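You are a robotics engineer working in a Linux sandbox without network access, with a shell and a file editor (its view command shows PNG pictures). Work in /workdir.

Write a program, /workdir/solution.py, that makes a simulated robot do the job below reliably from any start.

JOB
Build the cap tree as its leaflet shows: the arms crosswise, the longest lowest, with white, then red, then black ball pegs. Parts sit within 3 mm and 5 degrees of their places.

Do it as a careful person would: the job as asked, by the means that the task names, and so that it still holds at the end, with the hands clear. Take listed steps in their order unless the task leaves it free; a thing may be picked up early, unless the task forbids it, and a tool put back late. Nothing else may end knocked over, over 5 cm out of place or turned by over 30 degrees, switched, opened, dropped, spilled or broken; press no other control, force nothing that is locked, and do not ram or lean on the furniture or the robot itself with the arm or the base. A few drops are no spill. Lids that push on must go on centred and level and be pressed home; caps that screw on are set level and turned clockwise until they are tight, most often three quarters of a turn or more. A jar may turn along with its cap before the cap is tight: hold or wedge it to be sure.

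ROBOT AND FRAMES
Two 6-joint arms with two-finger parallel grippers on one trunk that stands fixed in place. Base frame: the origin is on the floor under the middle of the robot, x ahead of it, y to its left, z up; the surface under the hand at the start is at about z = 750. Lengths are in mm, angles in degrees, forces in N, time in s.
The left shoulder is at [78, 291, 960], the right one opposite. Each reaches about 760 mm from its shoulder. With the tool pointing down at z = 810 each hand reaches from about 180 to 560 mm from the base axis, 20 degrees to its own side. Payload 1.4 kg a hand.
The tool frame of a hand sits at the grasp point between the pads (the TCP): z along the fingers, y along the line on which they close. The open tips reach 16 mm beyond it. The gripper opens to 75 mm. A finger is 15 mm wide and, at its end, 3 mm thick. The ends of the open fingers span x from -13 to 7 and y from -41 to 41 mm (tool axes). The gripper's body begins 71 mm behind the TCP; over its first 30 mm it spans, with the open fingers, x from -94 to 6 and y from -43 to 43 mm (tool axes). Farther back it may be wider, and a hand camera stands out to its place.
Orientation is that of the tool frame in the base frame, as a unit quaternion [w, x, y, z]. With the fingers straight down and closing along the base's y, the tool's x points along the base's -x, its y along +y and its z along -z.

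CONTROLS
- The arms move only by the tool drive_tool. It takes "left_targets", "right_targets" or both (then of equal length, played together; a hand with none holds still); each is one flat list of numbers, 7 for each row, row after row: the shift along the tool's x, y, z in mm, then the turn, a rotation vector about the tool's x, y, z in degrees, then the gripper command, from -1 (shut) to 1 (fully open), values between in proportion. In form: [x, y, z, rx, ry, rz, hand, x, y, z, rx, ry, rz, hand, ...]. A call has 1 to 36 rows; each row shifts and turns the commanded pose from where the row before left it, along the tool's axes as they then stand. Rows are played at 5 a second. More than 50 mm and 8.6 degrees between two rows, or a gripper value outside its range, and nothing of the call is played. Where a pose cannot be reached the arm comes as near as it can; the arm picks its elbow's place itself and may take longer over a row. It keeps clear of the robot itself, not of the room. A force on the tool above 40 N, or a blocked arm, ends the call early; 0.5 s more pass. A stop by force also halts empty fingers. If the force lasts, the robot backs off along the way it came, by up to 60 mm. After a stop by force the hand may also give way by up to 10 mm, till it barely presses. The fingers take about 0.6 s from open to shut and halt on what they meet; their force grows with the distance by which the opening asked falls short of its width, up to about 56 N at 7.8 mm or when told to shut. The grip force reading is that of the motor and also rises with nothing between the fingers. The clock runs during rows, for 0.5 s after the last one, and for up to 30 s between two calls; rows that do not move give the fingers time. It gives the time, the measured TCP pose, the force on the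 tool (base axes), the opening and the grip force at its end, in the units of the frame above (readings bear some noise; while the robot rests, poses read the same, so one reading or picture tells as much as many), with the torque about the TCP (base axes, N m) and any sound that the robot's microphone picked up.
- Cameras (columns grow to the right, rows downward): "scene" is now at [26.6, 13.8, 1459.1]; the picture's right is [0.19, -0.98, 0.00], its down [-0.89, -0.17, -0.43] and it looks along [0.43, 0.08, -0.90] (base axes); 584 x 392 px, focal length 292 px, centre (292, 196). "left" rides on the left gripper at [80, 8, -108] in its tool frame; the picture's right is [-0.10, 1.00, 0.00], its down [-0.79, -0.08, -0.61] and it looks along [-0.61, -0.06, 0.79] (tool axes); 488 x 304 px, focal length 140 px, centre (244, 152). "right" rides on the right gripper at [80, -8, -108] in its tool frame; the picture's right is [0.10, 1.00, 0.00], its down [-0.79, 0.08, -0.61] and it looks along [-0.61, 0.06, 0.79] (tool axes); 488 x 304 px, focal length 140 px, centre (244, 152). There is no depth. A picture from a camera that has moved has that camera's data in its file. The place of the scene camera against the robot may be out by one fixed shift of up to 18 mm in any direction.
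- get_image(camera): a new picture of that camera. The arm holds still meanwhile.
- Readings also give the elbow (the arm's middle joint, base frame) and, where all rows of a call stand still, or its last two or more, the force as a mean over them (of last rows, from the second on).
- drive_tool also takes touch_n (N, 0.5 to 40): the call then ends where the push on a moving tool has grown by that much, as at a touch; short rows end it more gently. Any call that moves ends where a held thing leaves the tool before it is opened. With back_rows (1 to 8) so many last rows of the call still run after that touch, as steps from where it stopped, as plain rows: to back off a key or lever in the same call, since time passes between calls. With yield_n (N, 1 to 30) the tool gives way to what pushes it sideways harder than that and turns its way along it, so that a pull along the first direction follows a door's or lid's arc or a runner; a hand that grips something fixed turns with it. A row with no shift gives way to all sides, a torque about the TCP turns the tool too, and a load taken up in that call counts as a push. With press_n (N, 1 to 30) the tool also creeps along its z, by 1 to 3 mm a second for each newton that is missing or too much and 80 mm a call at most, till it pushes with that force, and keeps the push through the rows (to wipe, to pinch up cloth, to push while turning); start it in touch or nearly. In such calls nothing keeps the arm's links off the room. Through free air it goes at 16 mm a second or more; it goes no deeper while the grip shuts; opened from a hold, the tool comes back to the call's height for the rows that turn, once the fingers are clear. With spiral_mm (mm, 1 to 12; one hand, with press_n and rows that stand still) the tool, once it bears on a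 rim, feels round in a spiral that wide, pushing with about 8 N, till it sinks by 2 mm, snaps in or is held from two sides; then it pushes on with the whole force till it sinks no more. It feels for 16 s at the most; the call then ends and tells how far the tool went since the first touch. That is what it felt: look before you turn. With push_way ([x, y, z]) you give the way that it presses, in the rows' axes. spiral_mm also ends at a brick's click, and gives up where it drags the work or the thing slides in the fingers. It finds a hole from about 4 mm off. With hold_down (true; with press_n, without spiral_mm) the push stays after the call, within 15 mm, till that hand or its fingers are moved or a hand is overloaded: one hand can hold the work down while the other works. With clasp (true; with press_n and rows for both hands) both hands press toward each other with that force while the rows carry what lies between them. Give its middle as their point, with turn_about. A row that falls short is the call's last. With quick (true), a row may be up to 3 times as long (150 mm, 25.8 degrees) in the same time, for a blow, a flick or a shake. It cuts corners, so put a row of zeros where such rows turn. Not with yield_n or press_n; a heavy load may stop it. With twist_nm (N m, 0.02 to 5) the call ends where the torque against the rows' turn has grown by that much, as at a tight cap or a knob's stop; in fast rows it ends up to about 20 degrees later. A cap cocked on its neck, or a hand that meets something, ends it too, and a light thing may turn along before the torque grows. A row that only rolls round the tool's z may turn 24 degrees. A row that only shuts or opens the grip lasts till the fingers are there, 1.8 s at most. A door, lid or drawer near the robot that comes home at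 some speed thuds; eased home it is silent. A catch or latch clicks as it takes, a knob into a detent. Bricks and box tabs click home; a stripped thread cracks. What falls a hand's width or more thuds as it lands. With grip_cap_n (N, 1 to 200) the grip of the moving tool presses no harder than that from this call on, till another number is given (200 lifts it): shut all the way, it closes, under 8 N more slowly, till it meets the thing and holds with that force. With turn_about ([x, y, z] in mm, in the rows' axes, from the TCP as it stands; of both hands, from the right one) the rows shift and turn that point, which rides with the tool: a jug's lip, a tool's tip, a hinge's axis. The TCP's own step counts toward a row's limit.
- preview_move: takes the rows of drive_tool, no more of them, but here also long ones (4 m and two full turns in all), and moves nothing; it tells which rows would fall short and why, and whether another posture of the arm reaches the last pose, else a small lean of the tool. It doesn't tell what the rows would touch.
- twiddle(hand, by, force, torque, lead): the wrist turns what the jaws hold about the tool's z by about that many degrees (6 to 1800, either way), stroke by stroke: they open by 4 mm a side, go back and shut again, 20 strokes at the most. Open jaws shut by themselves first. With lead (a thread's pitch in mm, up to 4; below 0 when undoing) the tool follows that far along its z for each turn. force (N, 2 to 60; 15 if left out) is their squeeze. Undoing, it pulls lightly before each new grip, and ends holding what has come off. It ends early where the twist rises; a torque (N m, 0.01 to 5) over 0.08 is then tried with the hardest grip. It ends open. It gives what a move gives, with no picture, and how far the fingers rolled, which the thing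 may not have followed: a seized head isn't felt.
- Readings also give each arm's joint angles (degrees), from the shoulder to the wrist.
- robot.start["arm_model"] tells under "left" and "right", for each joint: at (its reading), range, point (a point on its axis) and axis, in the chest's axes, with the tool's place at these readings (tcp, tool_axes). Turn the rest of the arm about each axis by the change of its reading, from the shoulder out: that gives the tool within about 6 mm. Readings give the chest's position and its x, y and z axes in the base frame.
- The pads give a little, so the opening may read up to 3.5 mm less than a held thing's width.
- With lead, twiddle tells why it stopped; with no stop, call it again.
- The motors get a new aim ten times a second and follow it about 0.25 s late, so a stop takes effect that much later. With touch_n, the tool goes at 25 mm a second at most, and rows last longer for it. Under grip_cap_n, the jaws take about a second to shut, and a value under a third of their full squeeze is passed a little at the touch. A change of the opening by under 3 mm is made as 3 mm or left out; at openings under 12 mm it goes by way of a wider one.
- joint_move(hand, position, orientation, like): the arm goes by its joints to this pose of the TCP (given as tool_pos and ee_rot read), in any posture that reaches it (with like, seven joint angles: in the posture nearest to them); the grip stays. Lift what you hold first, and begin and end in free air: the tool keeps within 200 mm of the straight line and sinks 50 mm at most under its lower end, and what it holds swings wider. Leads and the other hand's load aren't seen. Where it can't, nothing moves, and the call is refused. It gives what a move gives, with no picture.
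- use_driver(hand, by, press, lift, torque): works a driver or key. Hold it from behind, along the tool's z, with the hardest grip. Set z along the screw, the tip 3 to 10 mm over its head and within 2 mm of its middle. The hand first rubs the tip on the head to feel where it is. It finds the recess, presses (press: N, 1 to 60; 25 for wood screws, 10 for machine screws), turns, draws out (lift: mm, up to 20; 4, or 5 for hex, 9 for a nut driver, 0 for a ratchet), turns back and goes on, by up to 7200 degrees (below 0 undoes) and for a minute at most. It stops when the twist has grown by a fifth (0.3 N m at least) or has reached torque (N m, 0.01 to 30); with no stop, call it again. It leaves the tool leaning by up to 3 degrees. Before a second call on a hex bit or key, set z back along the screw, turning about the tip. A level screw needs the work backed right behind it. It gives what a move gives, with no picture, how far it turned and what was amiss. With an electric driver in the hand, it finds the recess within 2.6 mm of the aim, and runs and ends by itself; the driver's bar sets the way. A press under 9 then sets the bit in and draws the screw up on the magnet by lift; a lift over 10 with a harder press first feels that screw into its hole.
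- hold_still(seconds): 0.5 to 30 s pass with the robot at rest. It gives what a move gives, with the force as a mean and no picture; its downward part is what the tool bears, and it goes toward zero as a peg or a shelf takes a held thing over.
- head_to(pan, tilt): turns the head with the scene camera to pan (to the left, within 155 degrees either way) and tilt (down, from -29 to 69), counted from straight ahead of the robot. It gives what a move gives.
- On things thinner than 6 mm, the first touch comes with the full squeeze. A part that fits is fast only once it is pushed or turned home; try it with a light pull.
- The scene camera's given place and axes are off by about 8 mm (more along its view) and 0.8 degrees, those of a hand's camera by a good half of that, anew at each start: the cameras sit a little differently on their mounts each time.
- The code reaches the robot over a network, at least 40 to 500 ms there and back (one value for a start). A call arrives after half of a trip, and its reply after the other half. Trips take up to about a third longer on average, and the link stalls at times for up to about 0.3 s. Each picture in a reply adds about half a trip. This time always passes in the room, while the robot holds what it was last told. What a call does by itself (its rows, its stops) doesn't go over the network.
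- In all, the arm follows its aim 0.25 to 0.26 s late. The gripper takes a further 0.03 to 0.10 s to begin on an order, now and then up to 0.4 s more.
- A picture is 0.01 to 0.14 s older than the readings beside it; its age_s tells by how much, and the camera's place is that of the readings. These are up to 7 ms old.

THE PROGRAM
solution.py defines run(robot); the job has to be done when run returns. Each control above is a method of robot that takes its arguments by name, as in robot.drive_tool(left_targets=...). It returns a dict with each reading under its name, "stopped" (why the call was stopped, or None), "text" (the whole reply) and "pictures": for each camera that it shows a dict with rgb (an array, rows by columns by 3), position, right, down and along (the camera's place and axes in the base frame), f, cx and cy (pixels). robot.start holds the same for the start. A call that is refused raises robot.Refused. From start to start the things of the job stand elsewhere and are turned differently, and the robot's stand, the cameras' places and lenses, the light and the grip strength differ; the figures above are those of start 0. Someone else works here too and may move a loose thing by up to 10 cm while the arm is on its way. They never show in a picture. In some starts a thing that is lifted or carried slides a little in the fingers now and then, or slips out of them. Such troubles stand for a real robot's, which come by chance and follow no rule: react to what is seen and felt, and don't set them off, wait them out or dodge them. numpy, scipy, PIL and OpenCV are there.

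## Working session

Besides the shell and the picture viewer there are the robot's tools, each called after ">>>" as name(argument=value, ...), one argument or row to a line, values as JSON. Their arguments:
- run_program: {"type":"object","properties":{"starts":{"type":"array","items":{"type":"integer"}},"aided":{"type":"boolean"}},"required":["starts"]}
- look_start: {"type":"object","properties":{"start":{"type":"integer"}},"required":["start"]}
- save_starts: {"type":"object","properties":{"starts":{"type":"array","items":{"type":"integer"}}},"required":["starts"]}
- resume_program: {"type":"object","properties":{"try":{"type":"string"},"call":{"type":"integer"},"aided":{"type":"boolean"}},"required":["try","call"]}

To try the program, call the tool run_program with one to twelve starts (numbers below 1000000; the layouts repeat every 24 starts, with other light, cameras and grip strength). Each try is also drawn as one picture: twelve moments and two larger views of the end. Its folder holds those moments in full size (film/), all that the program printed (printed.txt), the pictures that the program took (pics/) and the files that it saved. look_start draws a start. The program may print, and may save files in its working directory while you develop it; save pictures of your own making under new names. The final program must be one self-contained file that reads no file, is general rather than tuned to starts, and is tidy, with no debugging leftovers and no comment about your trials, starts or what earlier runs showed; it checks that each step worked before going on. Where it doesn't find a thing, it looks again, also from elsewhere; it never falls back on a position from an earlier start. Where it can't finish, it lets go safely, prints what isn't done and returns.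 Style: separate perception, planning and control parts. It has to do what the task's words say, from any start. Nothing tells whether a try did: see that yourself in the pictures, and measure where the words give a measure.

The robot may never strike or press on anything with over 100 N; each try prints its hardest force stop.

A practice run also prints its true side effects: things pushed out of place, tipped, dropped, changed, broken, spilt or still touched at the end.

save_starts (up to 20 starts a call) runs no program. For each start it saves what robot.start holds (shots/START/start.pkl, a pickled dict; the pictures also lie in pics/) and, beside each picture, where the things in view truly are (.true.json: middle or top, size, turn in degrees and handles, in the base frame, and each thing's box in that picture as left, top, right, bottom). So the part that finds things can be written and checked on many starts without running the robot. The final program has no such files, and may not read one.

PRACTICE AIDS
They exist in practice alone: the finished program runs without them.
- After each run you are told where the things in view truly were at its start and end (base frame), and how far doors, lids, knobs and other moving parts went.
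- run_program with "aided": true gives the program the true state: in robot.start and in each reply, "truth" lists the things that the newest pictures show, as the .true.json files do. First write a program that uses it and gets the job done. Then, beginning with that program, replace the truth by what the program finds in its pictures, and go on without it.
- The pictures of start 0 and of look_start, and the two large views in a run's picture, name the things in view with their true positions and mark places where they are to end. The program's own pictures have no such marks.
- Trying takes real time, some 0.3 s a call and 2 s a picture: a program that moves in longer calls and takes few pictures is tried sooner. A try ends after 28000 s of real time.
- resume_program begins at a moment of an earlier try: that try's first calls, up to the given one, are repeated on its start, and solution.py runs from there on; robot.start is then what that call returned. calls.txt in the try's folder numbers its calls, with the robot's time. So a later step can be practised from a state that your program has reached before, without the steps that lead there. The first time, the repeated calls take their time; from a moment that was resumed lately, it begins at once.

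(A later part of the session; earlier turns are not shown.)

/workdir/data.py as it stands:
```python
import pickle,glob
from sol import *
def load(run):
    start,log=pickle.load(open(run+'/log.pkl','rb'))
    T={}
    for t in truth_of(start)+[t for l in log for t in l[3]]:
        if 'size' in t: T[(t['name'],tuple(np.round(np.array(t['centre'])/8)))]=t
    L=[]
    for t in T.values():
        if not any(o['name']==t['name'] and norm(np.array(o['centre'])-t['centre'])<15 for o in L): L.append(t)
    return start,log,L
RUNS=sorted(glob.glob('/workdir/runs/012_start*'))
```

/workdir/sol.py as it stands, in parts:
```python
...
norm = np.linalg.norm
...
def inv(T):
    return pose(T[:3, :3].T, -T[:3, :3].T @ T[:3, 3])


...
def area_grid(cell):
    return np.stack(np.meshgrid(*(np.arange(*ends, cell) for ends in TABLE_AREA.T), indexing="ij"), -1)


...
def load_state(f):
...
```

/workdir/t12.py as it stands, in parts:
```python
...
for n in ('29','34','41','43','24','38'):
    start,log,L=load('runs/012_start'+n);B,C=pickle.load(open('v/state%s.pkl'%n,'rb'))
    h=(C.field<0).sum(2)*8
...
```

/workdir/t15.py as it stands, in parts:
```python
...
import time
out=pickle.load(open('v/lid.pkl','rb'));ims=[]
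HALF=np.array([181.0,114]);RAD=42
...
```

View /workdir/v/m.png

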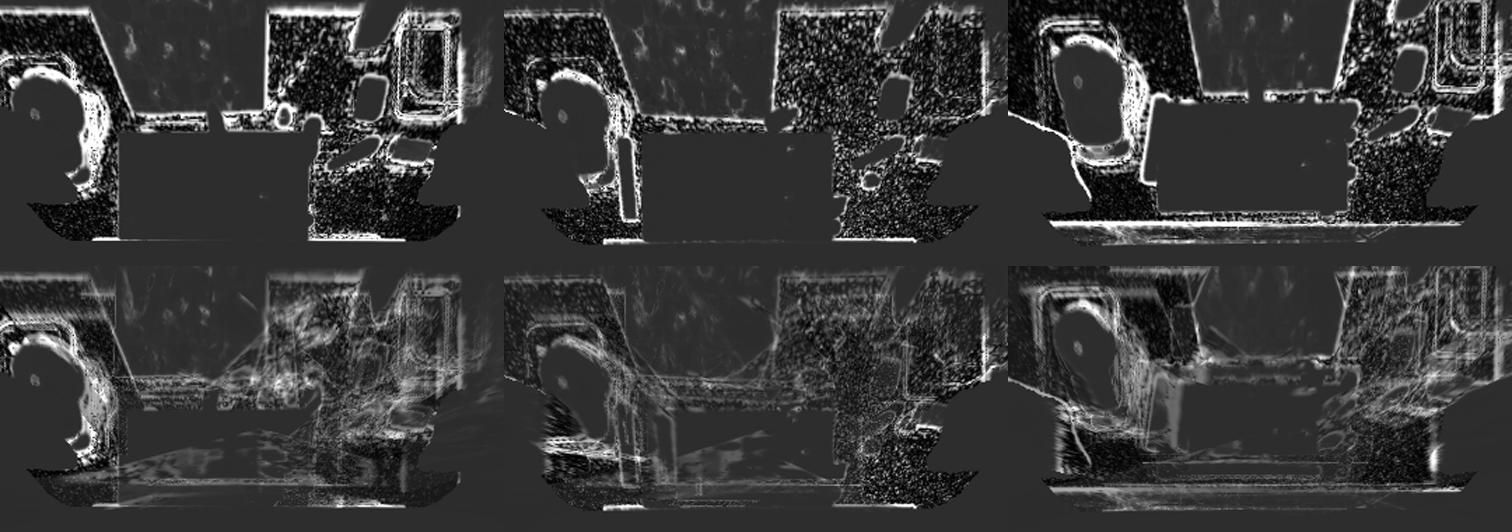

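```bash
cd /workdir; export OMP_NUM_THREADS=1; cat > t16.py <<'E'
from data import *
out=pickle.load(open('v/lid.pkl','rb'))
def rep(n,field,T):
    h=(field<0).sum(2)*8;g=area_grid(8.0);r=[]
    c,lab,st,_=cv2.connectedComponentsWithStats(cv2.morphologyEx(np.uint8(h>20),cv2.MORPH_OPEN,np.ones((6,6),np.uint8)))
    for k in range(1,c):
        p=g[lab==k];lo,hi=p.min(0)-4,p.max(0)+4
        r.append('%s-%s h%d'%(np.int32(lo),np.int32(hi),np.median(h[lab==k])))
        if norm(p.mean(0)-T[:2,3])<150: gap=lo-(T[:2,3]-[183,116])
    print(n,'gap near,side',gap,*r)
for n,(views,bodies,T) in out.items():
    B,C=pickle.load(open('v/state%s.pkl'%n,'rb'));rep(n,C.field,T)
for n in ('44','24','41'):
    B,C,S,_=load_state('runs/015_start%s/states1.pkl'%n);rep(n,C.field,B.bodies[0].T@inv(out[n][1][0].T)@out[n][2])
E
python3 t16.py
```

```text
24 gap near,side [78.8 51.8] [ 208 -724]-[ 856 -580] h184 [416 548]-[720 716] h80 [ 608 -404]-[ 720 -332] h56 [632 -20]-[856 396] h288
26 gap near,side [70.5 54.5] [504 492]-[832 708] h80 [ 576 -724]-[ 768 -692] h92 [ 712 -460]-[ 816 -388] h48 [ 720 -140]-[856 292] h288
28 gap near,side [77.1 57.1] [512 492]-[824 700] h88 [ 704 -468]-[ 808 -396] h48 [704 -68]-[856 364] h288
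29 gap near,side [76.6 44.1] [408 476]-[720 716] h72 [ 472 -604]-[ 520 -556] h40 [ 616 -476]-[ 720 -396] h48 [616 -44]-[856 380] h288
34 gap near,side [87.9 61.1] [464 412]-[760 620] h80 [ 528 -724]-[ 704 -660] h88 [ 656 -572]-[ 776 -468] h48 [ 664 -156]-[856 276] h288
36 gap near,side [63.4 48.7] [544 484]-[856 708] h88 [ 744 -140]-[856 284] h288 [ 752 -468]-[ 856 -396] h56
38 gap near,side [87.7 58.9] [520 500]-[824 716] h80 [ 712 -460]-[ 816 -388] h48 [ 712 -100]-[856 332] h288
39 gap near,side [76.1 54.4] [448 516]-[760 716] h80 [ 568 -724]-[ 800 -676] h88 [ 656 -436]-[ 768 -364] h56 [ 680 -116]-[856 316] h288
41 gap near,side [75.8 49.4] [504 444]-[824 668] h80 [ 704 -524]-[ 816 -436] h48 [ 704 -228]-[856 204] h288
43 gap near,side [99.3 56.6] [488 396]-[760 596] h88 [ 536 -724]-[ 632 -684] h64 [ 664 -588]-[ 768 -484] h48 [ 680 -276]-[856 156] h288
44 gap near,side [91.2 66.5] [416 404]-[704 596] h80 [ 592 -588]-[ 704 -484] h48 [ 600 -164]-[856 276] h288 [ 832 -556]-[ 856 -492] h288
46 gap near,side [86.6 53.4] [520 500]-[824 716] h88 [ 584 -724]-[ 824 -692] h104 [ 712 -452]-[ 824 -380] h48 [728 -92]-[856 348] h288
44 gap near,side [78.4 60.5] [208 524]-[320 716] h160 [416 396]-[712 596] h88 [ 480 -724]-[ 536 -660] h40 [ 608 -588]-[ 720 -492] h48 [ 608 -148]-[856 300] h288
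24 gap near,side [81.1 53.8] [ 200 -724]-[ 416 -660] h288 [408 548]-[688 716] h104 [ 464 -564]-[ 512 -468] h48 [ 576 -724]-[ 856 -676] h288 [ 600 -428]-[ 712 -332] h48 [616 -28]-[856 444] h288
41 gap near,side [72.5 52.1] [496 444]-[792 660] h96 [ 696 -228]-[856 196] h288 [ 704 -524]-[ 800 -436] h40
```

```bash
cd /workdir && wc -l src/*.py dbg.py && ls && ls runs | tail -20
```

```text
   289 src/a_geometry.py
   115 src/b_robot.py
   236 src/c_vision.py
   181 src/d_belief.py
   187 src/e_tracking.py
   231 src/f_search.py
   164 src/g_room.py
   304 src/h_plans.py
    85 src/j_arms.py
    64 src/k_rig.py
   126 src/l_scout.py
   208 src/m_handling.py
   108 src/n_job.py
    91 dbg.py
  2389 total
S.pkl
V.pkl
build.py
data.py
dbg.py
dim3.py
dim4.py
ed.py
kin0.py
lg.py
lib0.py
log.txt
mont.py
o1.txt
o2.txt
old
pics
runs
shots
sm.py
sol.py
solution.py
src
start0
t1.py
t10.py
t11.py
t12.py
t13.py
t14.py
t15.py
t16.py
t2.py
t3.py
t4.py
t5.py
t6.py
t7.py
t8.py
t9.py
v
vis0.py
x1.py
x2.py
009_start23
010_start23
011_start23
012_start24
012_start26
012_start28
012_start29
012_start34
012_start36
012_start38
012_start39
012_start41
012_start43
012_start44
012_start46
013_start44
014_start44
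015_start24
015_start41
015_start44
```

```bash
cd /workdir && cat src/a_geometry.py src/b_robot.py
```

```text
"""Build the cap tree with two arms.

Parts of the program: geometry and robot model, perception, planning, control, the job.
Lengths are in mm, angles in degrees; a pose is a 4 x 4 matrix in the base frame.
"""
from collections import Counter
from itertools import islice, permutations, product

import cv2
import numpy as np
from scipy.ndimage import distance_transform_edt, map_coordinates
from scipy.sparse.csgraph import dijkstra
from scipy.spatial.transform import Rotation

# =============================================================================
# Geometry
# =============================================================================

X, Y, Z = np.eye(3)
norm = np.linalg.norm


def unit(v):
    return v / max(norm(v), 1e-9)


def pose(R=np.eye(3), p=(0, 0, 0)):
    T = np.eye(4)
    T[:3, :3], T[:3, 3] = R, p
    return T


def inv(T):
    return pose(T[:3, :3].T, -T[:3, :3].T @ T[:3, 3])


def apply(T, points):
    return np.asarray(points, float) @ T[:3, :3].T + T[:3, 3]


def poses(R, p):
    """Poses (..., 4, 4) from rotations (..., 3, 3) and places (..., 3)."""
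    T = np.zeros(np.shape(R)[:-2] + (4, 4))
    T[..., :3, :3], T[..., :3, 3], T[..., 3, 3] = R, p, 1
    return T


def place_points(T, points):
    """Points (m, 3) carried to each of the poses (n, 4, 4)."""
    return points @ T[:, :3, :3].transpose(0, 2, 1) + T[:, None, :3, 3]


def shifted(T, d):
    return pose(T[:3, :3], T[:3, 3] + d)


def at_level(xy, z):
    return np.concatenate([xy, np.full(xy.shape[:-1] + (1,), z)], -1)


def rot(vector):
    return cv2.Rodrigues(np.radians(np.asarray(vector, float)))[0]


def spin(axis, degrees):
    """Rotations about a coordinate axis, for an array of angles."""
    c, s = np.cos(np.radians(degrees)), np.sin(np.radians(degrees))
    i, j = (axis + 1) % 3, (axis + 2) % 3
    R = np.zeros(np.shape(degrees) + (3, 3))
    R[..., axis, axis], R[..., i, i], R[..., j, j], R[..., j, i], R[..., i, j] = 1, c, c, s, -s
    return R


def rotvec(R):
    return Rotation.from_matrix(R).as_rotvec(degrees=True)


def angle(a, b):
    return np.degrees(np.arctan2(norm(np.cross(a, b)), np.dot(a, b)))


def turn_onto(a, b):
    """The smallest rotation that takes direction a to direction b."""
    return rot(unit(np.cross(a, b)) * angle(a, b))


def twist(d, pivot):
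    """The motion that turns by d[3:] about the pivot and shifts by d[:3]."""
    R = rot(d[3:])
    return pose(R, pivot - R @ pivot + d[:3])


def gap_between(A, B, pivot):
    """The twist about the pivot that takes pose A to pose B."""
    D = B @ inv(A)
    return np.r_[apply(D, pivot) - pivot, rotvec(D[:3, :3])]


def carry_over(lever):
    """Matrix that restates a small twist at a point `lever` away from its pivot."""
    M = np.eye(6)
    M[:3, 3:] = np.radians(np.cross(np.eye(3), lever)).T
    return M


def spread(shift, turn, R=np.eye(3)):
    """Covariance of a twist with these deviations along and about the axes R."""
    A = np.kron(np.eye(2), R)
    return A @ np.diag(np.r_[np.ones(3) * shift, np.ones(3) * turn] ** 2) @ A.T


def box(length, width, z0, z1, x=0.0, y=0.0):
    return "box", np.array([x, y, (z0 + z1) / 2]), np.array([length, width, z1 - z0]) / 2


def cylinder(radius, z0, z1, x=0.0, y=0.0):
    return "cylinder", np.array([x, y, (z0 + z1) / 2]), np.array([radius, radius, (z1 - z0) / 2])


def ball(radius, z):
    return "ball", np.array([0.0, 0.0, z]), np.full(3, float(radius))


def ring(count, z=0.0):
    """Points round the z axis, on the unit circle."""
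    t = np.arange(count) * 2 * np.pi / count
    return np.c_[np.cos(t), np.sin(t), np.full(count, z)]


CORNERS = {"box": np.array(list(product((1.0, -1.0), repeat=3))), "cylinder": np.vstack([ring(16, 1), ring(16, -1)]),
           "ball": np.vstack([ring(12, np.tan(t)) * np.cos(t) for t in np.radians(np.arange(-90, 91, 30))])}


class Shape:
    """A rigid shape of boxes, upright cylinders and balls, with the rims of its holes."""

    def __init__(self, solids, rims=(), centre=None):
        self.solids, self.rims = list(solids), list(rims)
        low = np.min([c - h for _, c, h in solids], 0)
        high = np.max([c + h for _, c, h in solids], 0)
        self.centre = (low + high) / 2 if centre is None else np.array(centre, float)
        self.radius = norm(np.maximum(high - self.centre, self.centre - low))
        self.height = high[2]
        self.skin, self.normals = self._skin(max(7.0, self.radius / 14))
        self.hulls = [c + h * CORNERS[kind] for kind, c, h in solids]

    def distance(self, points):
        """Signed distance of points (in the shape's frame) from the surface."""
        out = np.full(points.shape[:-1], np.inf)
        for kind, c, h in self.solids:
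            p = points - c
            if kind == "ball":
                out = np.minimum(out, norm(p, axis=-1) - h[0])
                continue
            if kind == "box":
                q = np.abs(p) - h
            else:
                q = np.stack([np.hypot(p[..., 0], p[..., 1]) - h[0], np.abs(p[..., 2]) - h[2]], -1)
            out = np.minimum(out, norm(np.maximum(q, 0), axis=-1) + np.minimum(q.max(-1), 0))
        return out

    def blocks(self, points, eye, shrink=0.4):
        """Which of the straight lines from the points to the eye pass through the shape."""
        hit = np.zeros(len(points), bool)
        d = eye - points
        d = np.where(np.abs(d) < 1e-9, 1e-9, d)
        for kind, c, h in self.solids:
            o, h = points - c, h - shrink
            first, last = np.zeros(len(points)), np.ones(len(points))
            n = {"box": 0, "cylinder": 2, "ball": 3}[kind]
            if n < 3:
                a, b = (-h[n:] - o[:, n:]) / d[:, n:], (h[n:] - o[:, n:]) / d[:, n:]
                first = np.maximum(first, np.minimum(a, b).max(1))
                last = np.minimum(last, np.maximum(a, b).min(1))
            if n:
                dd, od = (d[:, :n] ** 2).sum(1), (d[:, :n] * o[:, :n]).sum(1)
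                root = np.sqrt(np.maximum(od ** 2 - dd * ((o[:, :n] ** 2).sum(1) - h[0] ** 2), 0))
                first, last = np.maximum(first, (-od - root) / dd), np.minimum(last, (root - od) / dd)
            hit |= first < last
        return hit

    def outline(self, eye, step):
        """Edges and contours as seen from the eye, as pieces of about `step` radians."""
        pieces = []

        def line(a, b):
            size, length = step * max(norm((a + b) / 2 - eye), 30), norm(b - a)
            margin = min(0.2, size / 6 / length)
            t = np.linspace(margin, 1 - margin, int(np.clip(round(length / size), 1, 40)) + 1)
            points = a + t[:, None] * (b - a)
            pieces.append((points[:-1], points[1:]))

        def circle(c, u, v, r):
            n = int(np.clip(round(2 * np.pi * r / (step * norm(c - eye))), 10, 60))
            t = np.arange(n)[:, None] * 2 * np.pi / n
            middle, half = c + r * (np.cos(t) * u + np.sin(t) * v), (np.cos(t) * v - np.sin(t) * u) * r * np.pi / n
            pieces.append((middle - half, middle + half))

        for kind, c, h in self.solids + self.rims:
            sight = eye - c
            if kind == "box":
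                for k in np.flatnonzero(h):
                    u, v, w = np.roll(np.eye(3), -k, 0)
                    for a, b in product({-h @ v, h @ v}, {-h @ w, h @ w}):
                        line(c + a * v + b * w - h[k] * u, c + a * v + b * w + h[k] * u)
            elif kind == "cylinder":
                for z in {-h[2], h[2]}:
                    circle(c + z * Z, X, Y, h[0])
                if h[2] > 0 and norm(sight[:2]) > h[0]:
                    for side in (1, -1):
                        t = np.arctan2(sight[1], sight[0]) + side * np.arccos(h[0] / norm(sight[:2]))
                        middle = c + h[0] * (np.cos(t) * X + np.sin(t) * Y)
                        line(middle - h[2] * Z, middle + h[2] * Z)
            else:
                w, sine = unit(sight), min(h[0] / norm(sight), 0.99)
                u = unit(np.cross(w, np.eye(3)[np.argmin(np.abs(w))]))
                circle(c + w * h[0] * sine, u, np.cross(w, u), h[0] * np.sqrt(1 - sine ** 2))
        return np.vstack([p[0] for p in pieces]), np.vstack([p[1] for p in pieces])

    def _skin(self, step):
        """Points spread over the surface, with their normals."""
        points, normals = [], []
        for kind, c, h in self.solids:
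            cells = [int(max(2, round(2 * x / step))) for x in h]
            for k, side in product(range(3), (1, -1)):
                axes = [[side] if i == k else (np.arange(n) + 0.5) * 2 / n - 1 for i, n in enumerate(cells)]
                p = np.array(list(product(*axes)), float)
                n = np.tile(side * np.eye(3)[k], (len(p), 1))
                if kind == "ball":
                    p = n = p / norm(p, axis=1)[:, None]
                elif kind == "cylinder":
                    p[:, :2] *= (np.abs(p[:, :2]).max(1) / np.maximum(norm(p[:, :2], axis=1), 1e-9))[:, None]
                    n = n if k == 2 else p * [1, 1, 0]
                points.append(c + p * h)
                normals.append(n)
        points, normals = np.vstack(points), np.vstack(normals)
        normals /= norm(normals, axis=1)[:, None]
        outside = self.distance(points + 0.5 * normals) > 0.2
        return points[outside], normals[outside]


# The kit. Every shape has its origin under its middle and z along its axis.
TABLE_Z, BOARD_Z = 750.0, 758.0
TIMBER, ARM_THICK, TENON, TENON_LENGTH, SOCKET = 33.8, 14.0, 15.8, 32.0, 17.0
PIN_LENGTH, HOLE_RADIUS, HOLE_INSET = 13.0, 5.5, 16.0
ARM_LENGTH = {"long arm": 320.0, "medium arm": 260.0, "short arm": 200.0}
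RACK_HOLES = [(x, y) for x in (-125.0, -53.0, 19.0) for y in (-165.0, -240.0)]


def arm_shape(length):
    holes = [cylinder(HOLE_RADIUS, ARM_THICK, ARM_THICK, s * (length / 2 - HOLE_INSET)) for s in (1, -1)]
    return Shape([box(length, TIMBER, 0, ARM_THICK)], holes + [box(SOCKET, SOCKET, ARM_THICK, ARM_THICK)])


SHAPES = {name: arm_shape(length) for name, length in ARM_LENGTH.items()}
SHAPES.update(
    board=Shape([box(350, 620, 0, 8), box(196, 125, 8, 23, -53, -202.5)],
                [cylinder(HOLE_RADIUS, 23, 23, x, y) for x, y in RACK_HOLES]),
    foot=Shape([cylinder(84, 0, 25.3), box(TIMBER, TIMBER, 25.7, 90), box(TENON, TENON, 90, 122)]),
    block=Shape([box(TIMBER, TIMBER, 0, 72), box(TENON, TENON, 72, 104)], [box(SOCKET, SOCKET, 0, 0)], (0, 0, 42)),
    peg=Shape([ball(18.85, 42), cylinder(10.5, PIN_LENGTH, 27), cylinder(4.2, 0, PIN_LENGTH)], centre=(0, 0, 42)),
    top=Shape([ball(23.85, 52), box(TIMBER, TIMBER, 0, 32)], [box(SOCKET, SOCKET, 0, 0)], (0, 0, 40)))


class Body:
    """A thing at pose `T`. Its `parent` is None, the hand that holds it or the body that bears it."""

    def __init__(self, name, T):
        self.name, self.T, self.parent, self.local = name, T, None, T
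        self.kind = name.split()[-1]
        self.shape = SHAPES["peg" if self.kind == "peg" else name]
        self.colour = {"board": "board", "arm": "walnut", "peg": name.split()[0]}.get(self.kind, "timber")

    @property
    def centre(self):
        return apply(self.T, self.shape.centre)

    @property
    def axis(self):
        return self.T[:3, 2]

    @property
    def solid(self):
        return self.shape, self.T

    def distance(self, points):
        return self.shape.distance(apply(inv(self.T), points))


# =============================================================================
# Robot model
# =============================================================================

SIDE = {"left": 1, "right": -1}
SHOULDER = {hand: np.array([60.0, 300 * side, 960]) for hand, side in SIDE.items()}
DOWN = np.diag([-1.0, 1.0, -1.0])
JOINT_LOW = np.array([-148.0, -88, 2, -88, 2, -118])
JOINT_HIGH = np.array([173.0, 118, 175, 88, 178, 118])
UPPER_ARM, FOREARM, WRIST_DROP, TOOL_OFFSET = 264.0, np.array([245.0, 0, 60]), 74.0, np.array([-44, 0, -166.3])
FULL_OPENING = 75.0
CAMERA_PLACE = np.array([80.0, 0, -108])
# A finger from its tip backward: z, thickness, and x of its slanting edge (tool frame).
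FINGER = np.array([[16, 2.6, -8], [8, 4.1, -16], [0, 5.5, -23], [-10, 7.2, -29.6], [-20, 11.3, -36],
                   [-32, 16.4, -48], [-44, 21.4, -66], [-55, 25, -98], [-71, 25, -98]])
FINGER_BACK = 6.4
CHEST = Shape([box(350, 900, 850, 888, -25)])
TRUNK = Shape(CHEST.solids + [cylinder(42, 888, 1500, 10)]
              + [cylinder(62, 888, 1010, *SHOULDER[hand][:2]) for hand in SIDE])


def tool_axes(heading, tilt):
    """Tool orientation with the jaws level, leaning by `tilt` from straight down toward `heading`."""
    return rot(heading * Z) @ rot(-tilt * Y) @ DOWN


def forward(hand, q):
    """Tool poses, joint places and joint axes for joint angles (..., 6)."""
    s, q = SIDE[hand], np.asarray(q, float)
    p = np.broadcast_to(SHOULDER[hand], q.shape[:-1] + (3,))
    R = np.broadcast_to(np.eye(3), q.shape[:-1] + (3, 3))
    places, axes = [], []
    links = [(2, -s, 0, 20 * X), (1, 1, 0, UPPER_ARM * Z), (1, 1, 90, FOREARM), (1, 1, 90, -WRIST_DROP * Z),
             (0, s, 90, 0 * Z), (2, s, 0, TOOL_OFFSET)]
    for k, (axis, sign, zero, link) in enumerate(links):
        places.append(p)
        axes.append(sign * R[..., axis])
        R = R @ spin(axis, sign * (q[..., k] - zero))
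        p = p + R @ link
    return poses(R @ DOWN, p), np.stack(places, -2), np.stack(axes, -2)


def joint_margin(q):
    """Degrees left to the nearest joint limit or to the stretched elbow."""
    return np.minimum(np.minimum(q - JOINT_LOW, JOINT_HIGH - q).min(-1), (q[..., 2] - 24) / 2)


def inverse(hand, T):
    """Joint angles for tool poses (..., 4, 4); `joint_margin` is negative where there are none."""
    s, F = SIDE[hand], T[..., :3, :3] @ DOWN
    w = T[..., :3, 3] - F @ TOOL_OFFSET - SHOULDER[hand]
    heading = np.degrees(np.arctan2(w[..., 1], w[..., 0]))
    F = spin(2, -heading) @ F
    pitch = np.arctan2(F[..., 0, 2], F[..., 2, 2])
    lean, roll = np.arcsin(np.clip(-F[..., 1, 2], -1, 1)), np.arctan2(F[..., 1, 0], F[..., 1, 1])
    r = np.hypot(w[..., 0], w[..., 1]) - 20 + WRIST_DROP * np.sin(pitch)
    z = w[..., 2] + WRIST_DROP * np.cos(pitch)
    fore = norm(FOREARM)
    bend = np.arccos(np.clip((r * r + z * z - UPPER_ARM ** 2 - fore ** 2) / (2 * UPPER_ARM * fore), -1, 1))
    shoulder = np.degrees(np.arctan2(r, z) - np.arctan2(fore * np.sin(bend), UPPER_ARM + fore * np.cos(bend)))
    elbow = np.degrees(bend + np.arctan2(FOREARM[2], FOREARM[0]))
    return np.stack([-s * heading, shoulder, elbow, np.degrees(pitch) + 180 - shoulder - elbow,
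                     90 + s * np.degrees(lean), s * np.degrees(roll)], -1)


def finger_edges(opening):
    """Pieces of the fingers' contours as the hand's camera sees them (tool frame)."""
    z, thick = FINGER[:7, 0], FINGER[:7, 1]
    slant = [-10.3, -17.7, -23.4, -29.6, -35.9, -43.8, -52.8]
    starts, ends = [], []
    for s in (1, -1):
        outer = np.c_[np.full(7, FINGER_BACK), s * (opening / 2 + thick), z]
        inner = np.c_[slant, np.full(7, s * (opening / 2 + 1.2)), z]
        for line in (outer, inner):
            middle = (line[:-1] + line[1:]) / 2
            starts += [line[:-1], middle]
            ends += [middle, line[1:]]
        starts.append([[FINGER_BACK, s * opening / 2, z[0]]])
        ends.append(outer[:1])
    return np.vstack(starts), np.vstack(ends)


def gripper_hulls(opening):
    """Convex point sets that cover the gripper (tool frame), for masking it in pictures."""
    hulls = [np.array(list(product((-98, 8), (-55, 55), (-58, -100))), float),
             np.array(list(product((-75, -12), (-32, 32), (-90, -165))), float)]
    for s, k in product((1, -1), range(len(FINGER) - 1)):
        hulls.append(np.array([(x, s * (opening / 2 + y), z) for z, thick, slant in FINGER[k:k + 2]
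                               for x, y in ((FINGER_BACK, 0), (FINGER_BACK, thick), (slant, 1), (slant, thick))]))
    return hulls


def gripper_spheres(opening):
    """Spheres (x, y, z, radius) that stand for the gripper and its camera (tool frame)."""
    spheres = []
    for s, (z, thick, slant) in product((1, -1), FINGER[:-1]):
        r = thick / 2
        for x in np.linspace(FINGER_BACK - r, slant + r, int((FINGER_BACK - slant) / max(8, 2 * r)) + 2):
            spheres.append((x, s * (opening / 2 + r), min(z, FINGER[0, 0] - r), r))
    spheres += [(x, y, -77, 17) for x in (-80, -56, -32, -10) for y in (-36, -12, 12, 36)]
    spheres += [(-44, 0, z, 33) for z in (-105, -135, -165)]
    spheres += [(x, 0, -121, 12) for x in (5, 25, 45, 65)] + [(88, y, -118, 17) for y in (-8, 8)]
    return np.array(spheres, float)


def link_spheres(places, axes):
    """Sphere centres and radii for the wrist and the links, from `forward`'s places and axes."""
    shoulder, elbow, wrist, knuckle = (places[..., k, :] for k in (1, 2, 3, 4))
    across = np.cross(axes[..., 3, :], wrist - knuckle) / WRIST_DROP
    centres = [wrist, knuckle + 55 * across + 0.1 * (wrist - knuckle), (wrist + knuckle) / 2 + 40 * across]
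    centres += [elbow + t * (wrist - elbow) for t in (0, 0.25, 0.5, 0.75)]
    centres += [shoulder + t * (elbow - shoulder) for t in (0.33, 0.66)]
    return np.stack(centres, -2), np.array([45.0, 38, 40, 62, 58, 50, 45, 45, 50])
```

```bash
cd /workdir && cat src/c_vision.py src/d_belief.py
```

```text
# =============================================================================
# Perception: fitting shapes to the edges in a picture
# =============================================================================

CLUTTER = 0.15
GAMMA = 2.2
# Colours against the board's, in logarithms of brightness, red over green and blue over green:
# how common they are, their mean, and the Cholesky factor of their scatter.
PALETTE = {
    "board": (1.0, (0, 0, 0), (0.19, 0, 0.017, 0.005, -0.016, 0.022)),
    "table": (1.0, (-0.03, -0.09, 0.31), (0.23, 0, 0.021, 0.008, -0.018, 0.022)),
    "timber": (0.5, (-0.28, 0.12, -0.11), (0.24, -0.022, 0.029, 0.048, -0.04, 0.033)),
    "walnut": (0.3, (-0.63, 0.14, 0.02), (0.18, -0.008, 0.04, 0.007, -0.017, 0.041)),
    "white": (0.3, (0.1, -0.11, 0.19), (0.22, -0.016, 0.02, 0.033, -0.025, 0.021)),
    "red": (0.6, (-0.8, 0.9, 0.15), (0.3, -0.13, 0.22, 0.04, 0, 0.09)),
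    "black": (0.3, (-1.11, -0.09, 0.3), (0.3, -0.016, 0.041, 0.014, -0.044, 0.056))}


def camera_pose(picture):
    u, _, v = np.linalg.svd(np.array([picture["right"], picture["down"], picture["along"]], float).T)
    return pose(u @ v, picture["position"])


class View:
    """A picture, the pose of its camera, and which of its pixels the robot leaves free."""

    def __init__(self, camera, picture):
        self.camera, self.T = camera, camera_pose(picture)
        self.f, self.middle = picture["f"], np.array([picture["cx"], picture["cy"]]) - 0.5
        rgb = np.asarray(picture["rgb"], np.float32)[..., :3]
        level = max(float(np.percentile(rgb, 75)), 10)
        self.light = cv2.GaussianBlur((rgb / level) ** GAMMA, (0, 0), 0.6)
        self.rgb = 130 * self.light ** (1 / GAMMA)  #DBG
        r, g, b = np.moveaxis(np.log(level * self.light ** (1 / GAMMA) + 2.5), 2, 0)
        self.tones = np.dstack([(r + g + b) / 3, r - g, b - g])
        self.free = np.ones(rgb.shape[:2], np.uint8)
        self.shares, self.fits, self.anchor = {}, {}, None

    def sort_colours(self, board_tone):
        """For each colour of the palette, a map of how likely each pixel shows it."""
        for name, (common, mean, factor) in PALETTE.items():
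            L = np.zeros((3, 3))
            L[np.tril_indices(3)] = factor
            z = (self.tones - np.float32(board_tone + mean)) @ np.float32(np.linalg.inv(L).T)
            self.shares[name] = np.float32(common / np.linalg.det(L)) / (1 + (z * z).sum(2) / 5) ** 4
        total = sum(self.shares.values()) + 1
        self.shares = {name: share / total for name, share in self.shares.items()}

    @property
    def eye(self):
        return self.T[:3, 3]

    def project(self, points):
        q = (points - self.eye) @ self.T[:3, :3]
        return q[..., :2] / np.maximum(q[..., 2:], 1e-3) * self.f + self.middle, q[..., 2]

    def ray(self, uv):
        d = (np.asarray(uv, float) - self.middle) / self.f
        return np.concatenate([d, np.ones(d.shape[:-1] + (1,))], -1) @ self.T[:3, :3].T

    def at_height(self, uv, z):
        d = self.ray(uv)
        return self.eye + d * ((z - self.eye[2]) / np.minimum(d[..., 2:], -1e-3))

    def sample(self, uv, image):
        """Values of a map of the picture's size at pixel places (..., 2); zero outside it."""
        count = uv.size // 2
        flat = np.zeros((count // 512 + 1, 512, 2), np.float32)
        flat.reshape(-1, 2)[:count] = np.clip(uv.reshape(-1, 2), -9, 9999)
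        values = cv2.remap(image, flat, None, cv2.INTER_LINEAR)
        return values.reshape((-1,) + image.shape[2:])[:count].reshape(uv.shape[:-1] + image.shape[2:])

    def paint(self, image, points, value, rim=3):
        """Fill the convex hull of the points."""
        uv, depth = self.project(points)
        if (depth > 10).sum() > 2:
            hull = cv2.convexHull(np.clip(uv[depth > 10], -3000, 3000).round().astype(np.int32))
            cv2.fillConvexPoly(image, hull, value)
            cv2.polylines(image, [hull], True, value, rim)

    def depth_map(self, bodies, rim=1):
        """Roughly how far each pixel is from the nearest of the bodies; zero where it shows none."""
        depths = np.zeros(self.free.shape, np.float32)
        hulls = [apply(body.T, hull) for body in bodies for hull in body.shape.hulls]
        for depth, k in sorted((-self.project(hull.mean(0))[1], k) for k, hull in enumerate(hulls)):
            self.paint(depths, hulls[k], max(-float(depth), 1), rim)
        return depths

    def mask_shape(self, shape, margin):
        rows, columns = self.free.shape
        uv = np.stack(np.meshgrid(np.arange(columns // 4) * 4 + 1.5, np.arange(rows // 4) * 4 + 1.5), -1)
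        hidden = shape.blocks(self.eye + 2000 * self.ray(uv).reshape(-1, 3), self.eye, -margin)
        self.free[cv2.resize(np.uint8(hidden).reshape(uv.shape[:2]), (columns, rows)) > 0] = 0

    def mask_spheres(self, centres, radii):
        uv, depth = self.project(centres)
        for p, d, r in zip(uv, depth, radii):
            if d > r and np.abs(p).max() < 3000:
                stretch = np.hypot(1, norm(p - self.middle) / self.f)
                cv2.circle(self.free, (int(p[0]), int(p[1])), int(self.f * r / d * stretch + 2), 0, -1)

    def sees(self, points, blockers=()):
        """Which points lie in the free part of the picture with none of the (shape, pose) before them."""
        uv, depth = self.project(points)
        ok = (depth > 15) & (uv > 3).all(1) & (uv < np.array(self.free.shape[::-1]) - 4).all(1)
        ok[ok] = self.free[uv[ok, 1].round().astype(int), uv[ok, 0].round().astype(int)] > 0
        for shape, T in blockers:
            d, c = points[ok] - self.eye, apply(T, shape.centre) - self.eye
            t = np.clip(d @ c / np.maximum((d * d).sum(1), 1e-9), 0, 1)
            near = np.flatnonzero(ok)[norm(d * t[:, None] - c, axis=1) < shape.radius]
            if len(near):
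                back = inv(T)
                ok[near] = ~shape.blocks(apply(back, points[near]), apply(back, self.eye))
        return ok

    def outline(self, things, blockers=()):
        """The visible pieces of the outlines of (shape, pose) things."""
        ends = [[apply(T, p) for p in shape.outline(apply(inv(T), self.eye), 6 / self.f)] for shape, T in things]
        a, b = np.vstack([e[0] for e in ends]), np.vstack([e[1] for e in ends])
        ok = self.sees((a + b) / 2, list(things) + list(blockers))
        return a[ok], b[ok]


class Edges:
    """Pieces of a model's outline laid over a picture, and the picture's edges beside each."""

    def __init__(self, view, starts, ends):
        along = view.project(ends)[0] - view.project(starts)[0]
        length = norm(along, axis=1)
        ok = (length > 1) & (length < 40)
        self.view, self.points, self.along = view, ((starts + ends) / 2)[ok], along[ok]
        self.uv = view.project(self.points)[0]
        self.normal = (along[:, ::-1] * [-1, 1] / np.maximum(length, 1e-9)[:, None])[ok]
        self.weight = np.minimum(length[ok] / 6, 1)

    def jacobian(self, pivot):
        """Pixels that each piece moves along its normal for a twist about the pivot."""
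        R = self.view.T[:3, :3]
        q = (self.points - self.view.eye) @ R
        g = np.c_[self.normal, -(self.normal * q[:, :2]).sum(1) / q[:, 2]] * self.view.f / q[:, 2:] @ R.T
        return np.c_[g, np.radians(np.cross(self.points - pivot, g))]

    def contrast(self, reach):
        """Offsets along the normals, and there the slope of the colour and its weight by brightness."""
        offsets = np.arange(-reach - 1.5, reach + 1.6, 0.5)
        grid = (self.uv[:, None, None] + np.linspace(-0.4, 0.4, 5)[:, None, None] * self.along[:, None, None]
                + offsets[:, None] * self.normal[:, None, None])
        inside = np.clip(grid, 0, np.array(self.view.free.shape[::-1]) - 1)
        light = self.view.sample(inside, self.view.light).mean(1)
        colour = 130 * light ** (1 / GAMMA)

        def slope(values):
            step = values[:, 4:] - values[:, :-4]
            grey = step.mean(2, keepdims=True)
            return np.sqrt(grey[..., 0] ** 2 + 3 * ((step - grey) ** 2).mean(2))

        return offsets[2:-2], slope(light), slope(colour) * 2 / np.sqrt(colour[:, 2:-2].mean(2) + 20)

    def peaks(self, reach, keep):
        """Offsets and strengths (0 to 1) of the strongest edges beside each piece."""
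        offsets, slope, contrast = self.contrast(reach)
        left, middle, right = slope[:, :-2], slope[:, 1:-1], slope[:, 2:]
        strength = np.where((middle > left) & (middle >= right), contrast[:, 1:-1], 0)
        place = offsets[1:-1] + (strength > 0) * 0.25 * (left - right) / np.minimum(left - 2 * middle + right, -1e-9)
        best = np.argsort(-strength, 1)[:, :keep]
        strength = np.take_along_axis(strength, best, 1) ** 2
        return np.take_along_axis(place, best, 1), strength / (strength + 1)


class Fit:
    """The motion that lays an outline onto the edges in some views, within a prior covariance.

    `outline(view, motion)` gives the visible pieces after that motion. The result is `motion` and
    its `twist` about the pivot, the views' `information` on it, and `quality`, the matched share.
    """

    def __init__(self, views, outline, pivot, prior, rounds=3):
        L, z = np.linalg.cholesky(prior + 1e-6 * np.eye(6)), np.zeros(6)
        self.quality = self.size = self.score = self.surprise = 0.0
        self.twist, self.motion = np.zeros(6), np.eye(4)
        self.information, self.pull = np.zeros((6, 6)), np.zeros(6)
        for turn in range(rounds):
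            edges = [Edges(view, *outline(view, twist(L @ z, pivot))) for view in views]
            weight = np.concatenate([e.weight for e in edges])
            if weight.sum() < 3:
                return
            J = np.vstack([e.jacobian(pivot + (L @ z)[:3]) for e in edges]) @ L
            z, curvature, match = self._solve(edges, weight, J, z, wide=turn == 0)
        back = np.linalg.inv(L)
        self.twist, self.motion = L @ z, twist(L @ z, pivot)
        self.information, self.pull = back.T @ curvature @ back, back.T @ (curvature @ z + z)
        self.size, self.surprise = weight.sum(), norm(z)
        self.quality = match @ weight / self.size
        self.score = np.log((CLUTTER + match) / (CLUTTER + 0.3)) @ weight - z @ z / 2

    def misfit(self, covariance):
        """How many deviations the fitted twist is from none at all, if this covariance is allowed for."""
        weighted = np.linalg.solve(np.eye(6) + self.information @ covariance, self.information @ self.twist)
        return np.sqrt(max(self.twist @ weighted, 0))

    @staticmethod
    def _solve(edges, w, J, z, wide):
        scatter = np.percentile(norm(J, axis=1), 70) if wide else 0
        peaks = [e.peaks(np.ceil(np.clip(3 * scatter, 4, 45)), 8 if scatter > 2 else 3) for e in edges]
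        place, strength = (np.vstack(part) for part in zip(*peaks))
        place = place + (J @ z)[:, None]

        def likeness(guesses, blur):
            return strength * np.exp(-0.5 * (((guesses @ J.T)[..., None] - place) / blur) ** 2)

        def merit(guesses, blur):
            return np.log(CLUTTER + likeness(guesses, blur).max(2)) @ w - 0.5 * (guesses ** 2).sum(1)

        guesses, blurs = z[None], [1.1, 0.9, 0.7, 0.6, 0.5, 0.5]
        if scatter > 0.8:
            blur = np.clip(scatter / 3, 1, 3)
            guesses = np.random.default_rng(0).normal(size=(int(np.clip(40 * scatter ** 2, 60, 1500)), 6))
            guesses[0] = z
            merits = np.concatenate([merit(part, blur) for part in np.array_split(guesses, 10)])
            guesses, blurs = guesses[np.argsort(-merits)[:20]], np.geomspace(blur, 0.6, 8)
        for blur in blurs:
            share = likeness(guesses, blur)
            share *= (w / blur ** 2)[:, None] / (CLUTTER + share.sum(2, keepdims=True))
            curvature = (J.T * share.sum(2)[:, None]) @ J
            guesses = np.linalg.solve(curvature + np.eye(6), ((share * place).sum(2) @ J)[..., None])[..., 0]
        k = np.argmax(merit(guesses, 0.7))
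        return guesses[k], curvature[k], likeness(guesses[k:k + 1], 0.7)[0].max(1)


def fit_things(views, things, pivot, prior, blockers=(), rounds=3):
    """Fit (shape, pose) things that move as one."""
    def outline(view, motion):
        return view.outline([(shape, motion @ T) for shape, T in things], blockers)

    return Fit(views, outline, pivot, prior, rounds)

# =============================================================================
# Perception: what is believed about the robot and the things
# =============================================================================

ARM_ERRORS = {"base": spread(7, 1.2), "joints": np.diag([1.0, 2, 2, 2, 2, 2]) ** 2, "flange": spread(2, 0.5),
              "drift": spread(1.5, 0.25), "mount": spread(4, 0.6)}
ORIGIN = np.zeros(3)


def tool_reading(reply, hand):
    w, x, y, z = reply[f"{hand}_ee_rot"]
    return pose(Rotation.from_quat([x, y, z, w]).as_matrix(), reply[f"{hand}_tool_pos"])


def to_base(T, centre, pivot):
    """Matrix that restates a twist about `centre` of frame T as one about the pivot in base axes."""
    return carry_over(pivot - apply(T, centre)) @ np.kron(np.eye(2), T[:3, :3])


class Belief:
    """A Kalman filter over the poses of the things and the errors of the arms and cameras.

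    Each source of error has six terms. `sway` says how they move a frame: a hand, a camera
    ("camera", name) or a body.
    """

    def __init__(self, start):
        self.P, self.slots, self.error, self.bodies = np.zeros((0, 0)), {}, {}, []
        self.joints, self.opening, self.mount = {}, {}, {}
        for hand in SIDE:
            for name, covariance in ARM_ERRORS.items():
                self._open((hand, name), covariance)
            self.mount[hand] = inv(tool_reading(start, hand)) @ camera_pose(start["pictures"][hand])
        self._open(("scene", "mount"), spread(13, 1.0))
        self.mount["scene"] = camera_pose(start["pictures"]["scene"])
        self.read(start)

    def _open(self, key, covariance):
        n = len(self.P)
        self.slots[key], self.error[key] = slice(n, n + 6), np.zeros(6)
        self.P = np.pad(self.P, (0, 6))
        self.P[n:, n:] = covariance

    def add(self, body, covariance, seen_by=None):
        """Take in a body; the covariance is about its centre, in base axes, as against `seen_by`."""
        self._open(body, np.zeros((6, 6)))
        self.bodies.append(body)
        if seen_by:
            self._restate(body, self.sway(seen_by, body.centre))
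        self.loosen(body, covariance)

    def forget(self, body):
        self.bodies.remove(body)
        gone = self.slots.pop(body)
        self.P = np.delete(np.delete(self.P, gone, 0), gone, 1)
        self.slots = {key: slice(6 * k, 6 * k + 6) for k, key in enumerate(self.slots)}

    def loosen(self, body, covariance):
        """Allow for the body having moved by a twist about its centre (base axes)."""
        A = np.kron(np.eye(2), body.T[:3, :3].T)
        self.P[self.slots[body], self.slots[body]] += A @ covariance @ A.T

    def _restate(self, body, sway):
        F = np.eye(len(self.P))
        F[self.slots[body]] = np.kron(np.eye(2), body.T[:3, :3].T) @ sway
        self.P = F @ self.P @ F.T

    def attach(self, body, parent):
        """Let the body ride with another parent from now on."""
        self._restate(body, self.sway(body, body.centre) - self.sway(parent, body.centre))
        body.parent, body.local = parent, inv(self.frame(parent)) @ body.T

    def displace(self, body, T, covariance):
        """Take in that the body has moved, to about T."""
        body.local = inv(self.frame(body.parent)) @ T
        self._refresh()
        self.loosen(body, covariance)

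    def family(self, body):
        """The body and all that it bears."""
        return [body] + [member for rider in self.riders(body) for member in self.family(rider)]

    def of_kind(self, name):
        return [body for body in self.bodies if name in (body.name, body.kind)]

    def riders(self, parent):
        return [body for body in self.bodies if body.parent == parent]

    # ---- the arms

    def read(self, reply):
        for hand in SIDE:
            self.opening[hand] = reply[f"{hand}_finger_gap"]
            self.moved(hand, tool_reading(reply, hand))

    def moved(self, hand, reading):
        q, drift = inverse(hand, reading), self.slots[hand, "drift"]
        keep = np.exp(-norm(q - self.joints.get(hand, q)) / 30)
        self.P[drift] *= keep
        self.P[:, drift] *= keep
        self.P[drift, drift] += (1 - keep ** 2) * ARM_ERRORS["drift"]
        self.error[hand, "drift"] *= keep
        self.joints[hand] = q
        self._refresh()

    def _ends(self, hand):
        return (twist(self.error[hand, "base"], SHOULDER[hand]),
                twist(self.error[hand, "flange"] + self.error[hand, "drift"], ORIGIN))

    def arm(self, hand, q):
        """Like `forward`, but where the arm truly is at these joint readings."""
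        base, flange = self._ends(hand)
        T, places, axes = forward(hand, q + self.error[hand, "joints"])
        return base @ T @ flange, apply(base, places), axes @ base[:3, :3].T

    def joints_for(self, hand, T):
        """The joint readings at which the tool truly is at T."""
        base, flange = self._ends(hand)
        return inverse(hand, inv(base) @ T @ inv(flange)) - self.error[hand, "joints"]

    # ---- frames

    def frame(self, frame):
        if frame is None:
            return np.eye(4)
        if isinstance(frame, Body):
            return self.frame(frame.parent) @ frame.local
        if frame in SIDE:
            return self.arm(frame, self.joints[frame])[0]
        name = frame[1]
        return self.frame(name if name in SIDE else None) @ self.mount[name] @ twist(self.error[name, "mount"], ORIGIN)

    def sway(self, frame, pivot):
        """The frame's twist about the pivot for each error term."""
        H = np.zeros((6, len(self.P)))
        if isinstance(frame, Body):
            H = self.sway(frame.parent, pivot)
            H[:, self.slots[frame]] = to_base(frame.T, frame.shape.centre, pivot)
        elif frame in SIDE:
            T, places, axes = self.arm(frame, self.joints[frame])
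            H[:, self.slots[frame, "base"]] = carry_over(pivot - SHOULDER[frame])
            H[:, self.slots[frame, "joints"]] = np.c_[np.radians(np.cross(axes, pivot - places)), axes].T
            H[:, self.slots[frame, "flange"]] = H[:, self.slots[frame, "drift"]] = to_base(T, ORIGIN, pivot)
        elif frame is not None:
            name = frame[1]
            H = self.sway(name if name in SIDE else None, pivot)
            H[:, self.slots[name, "mount"]] = to_base(self.frame(frame), ORIGIN, pivot)
        return H

    def between(self, frame, other, pivot):
        """Sway and covariance of one frame against another."""
        H = self.sway(frame, pivot) - self.sway(other, pivot)
        return H, H @ self.P @ H.T

    def _refresh(self):
        for body in self.bodies:
            body.T = self.frame(body)

    # ---- learning

    def learn(self, H, information, pull, floor):
        """Take in a measured twist H x, given in information form, with a floor under its noise."""
        soften = np.linalg.inv(np.eye(len(H)) + information @ floor)
        information, pull = soften @ information, soften @ pull
        gain = self.P @ H.T @ np.linalg.inv(np.eye(len(H)) + information @ H @ self.P @ H.T)
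        change = gain @ pull
        self.P = self.P - gain @ information @ H @ self.P
        self.P = (self.P + self.P.T) / 2
        for key, slot in self.slots.items():
            if isinstance(key, Body):
                key.local = key.local @ twist(change[slot], key.shape.centre)
            else:
                self.error[key] += change[slot]
        self._refresh()

    def settle(self, H, values, deviations):
        """Take in that H x has these values, each within its deviation."""
        weights = np.diag(np.asarray(deviations, float) ** -2)
        self.learn(H, weights, weights @ values, 0 * weights)
```

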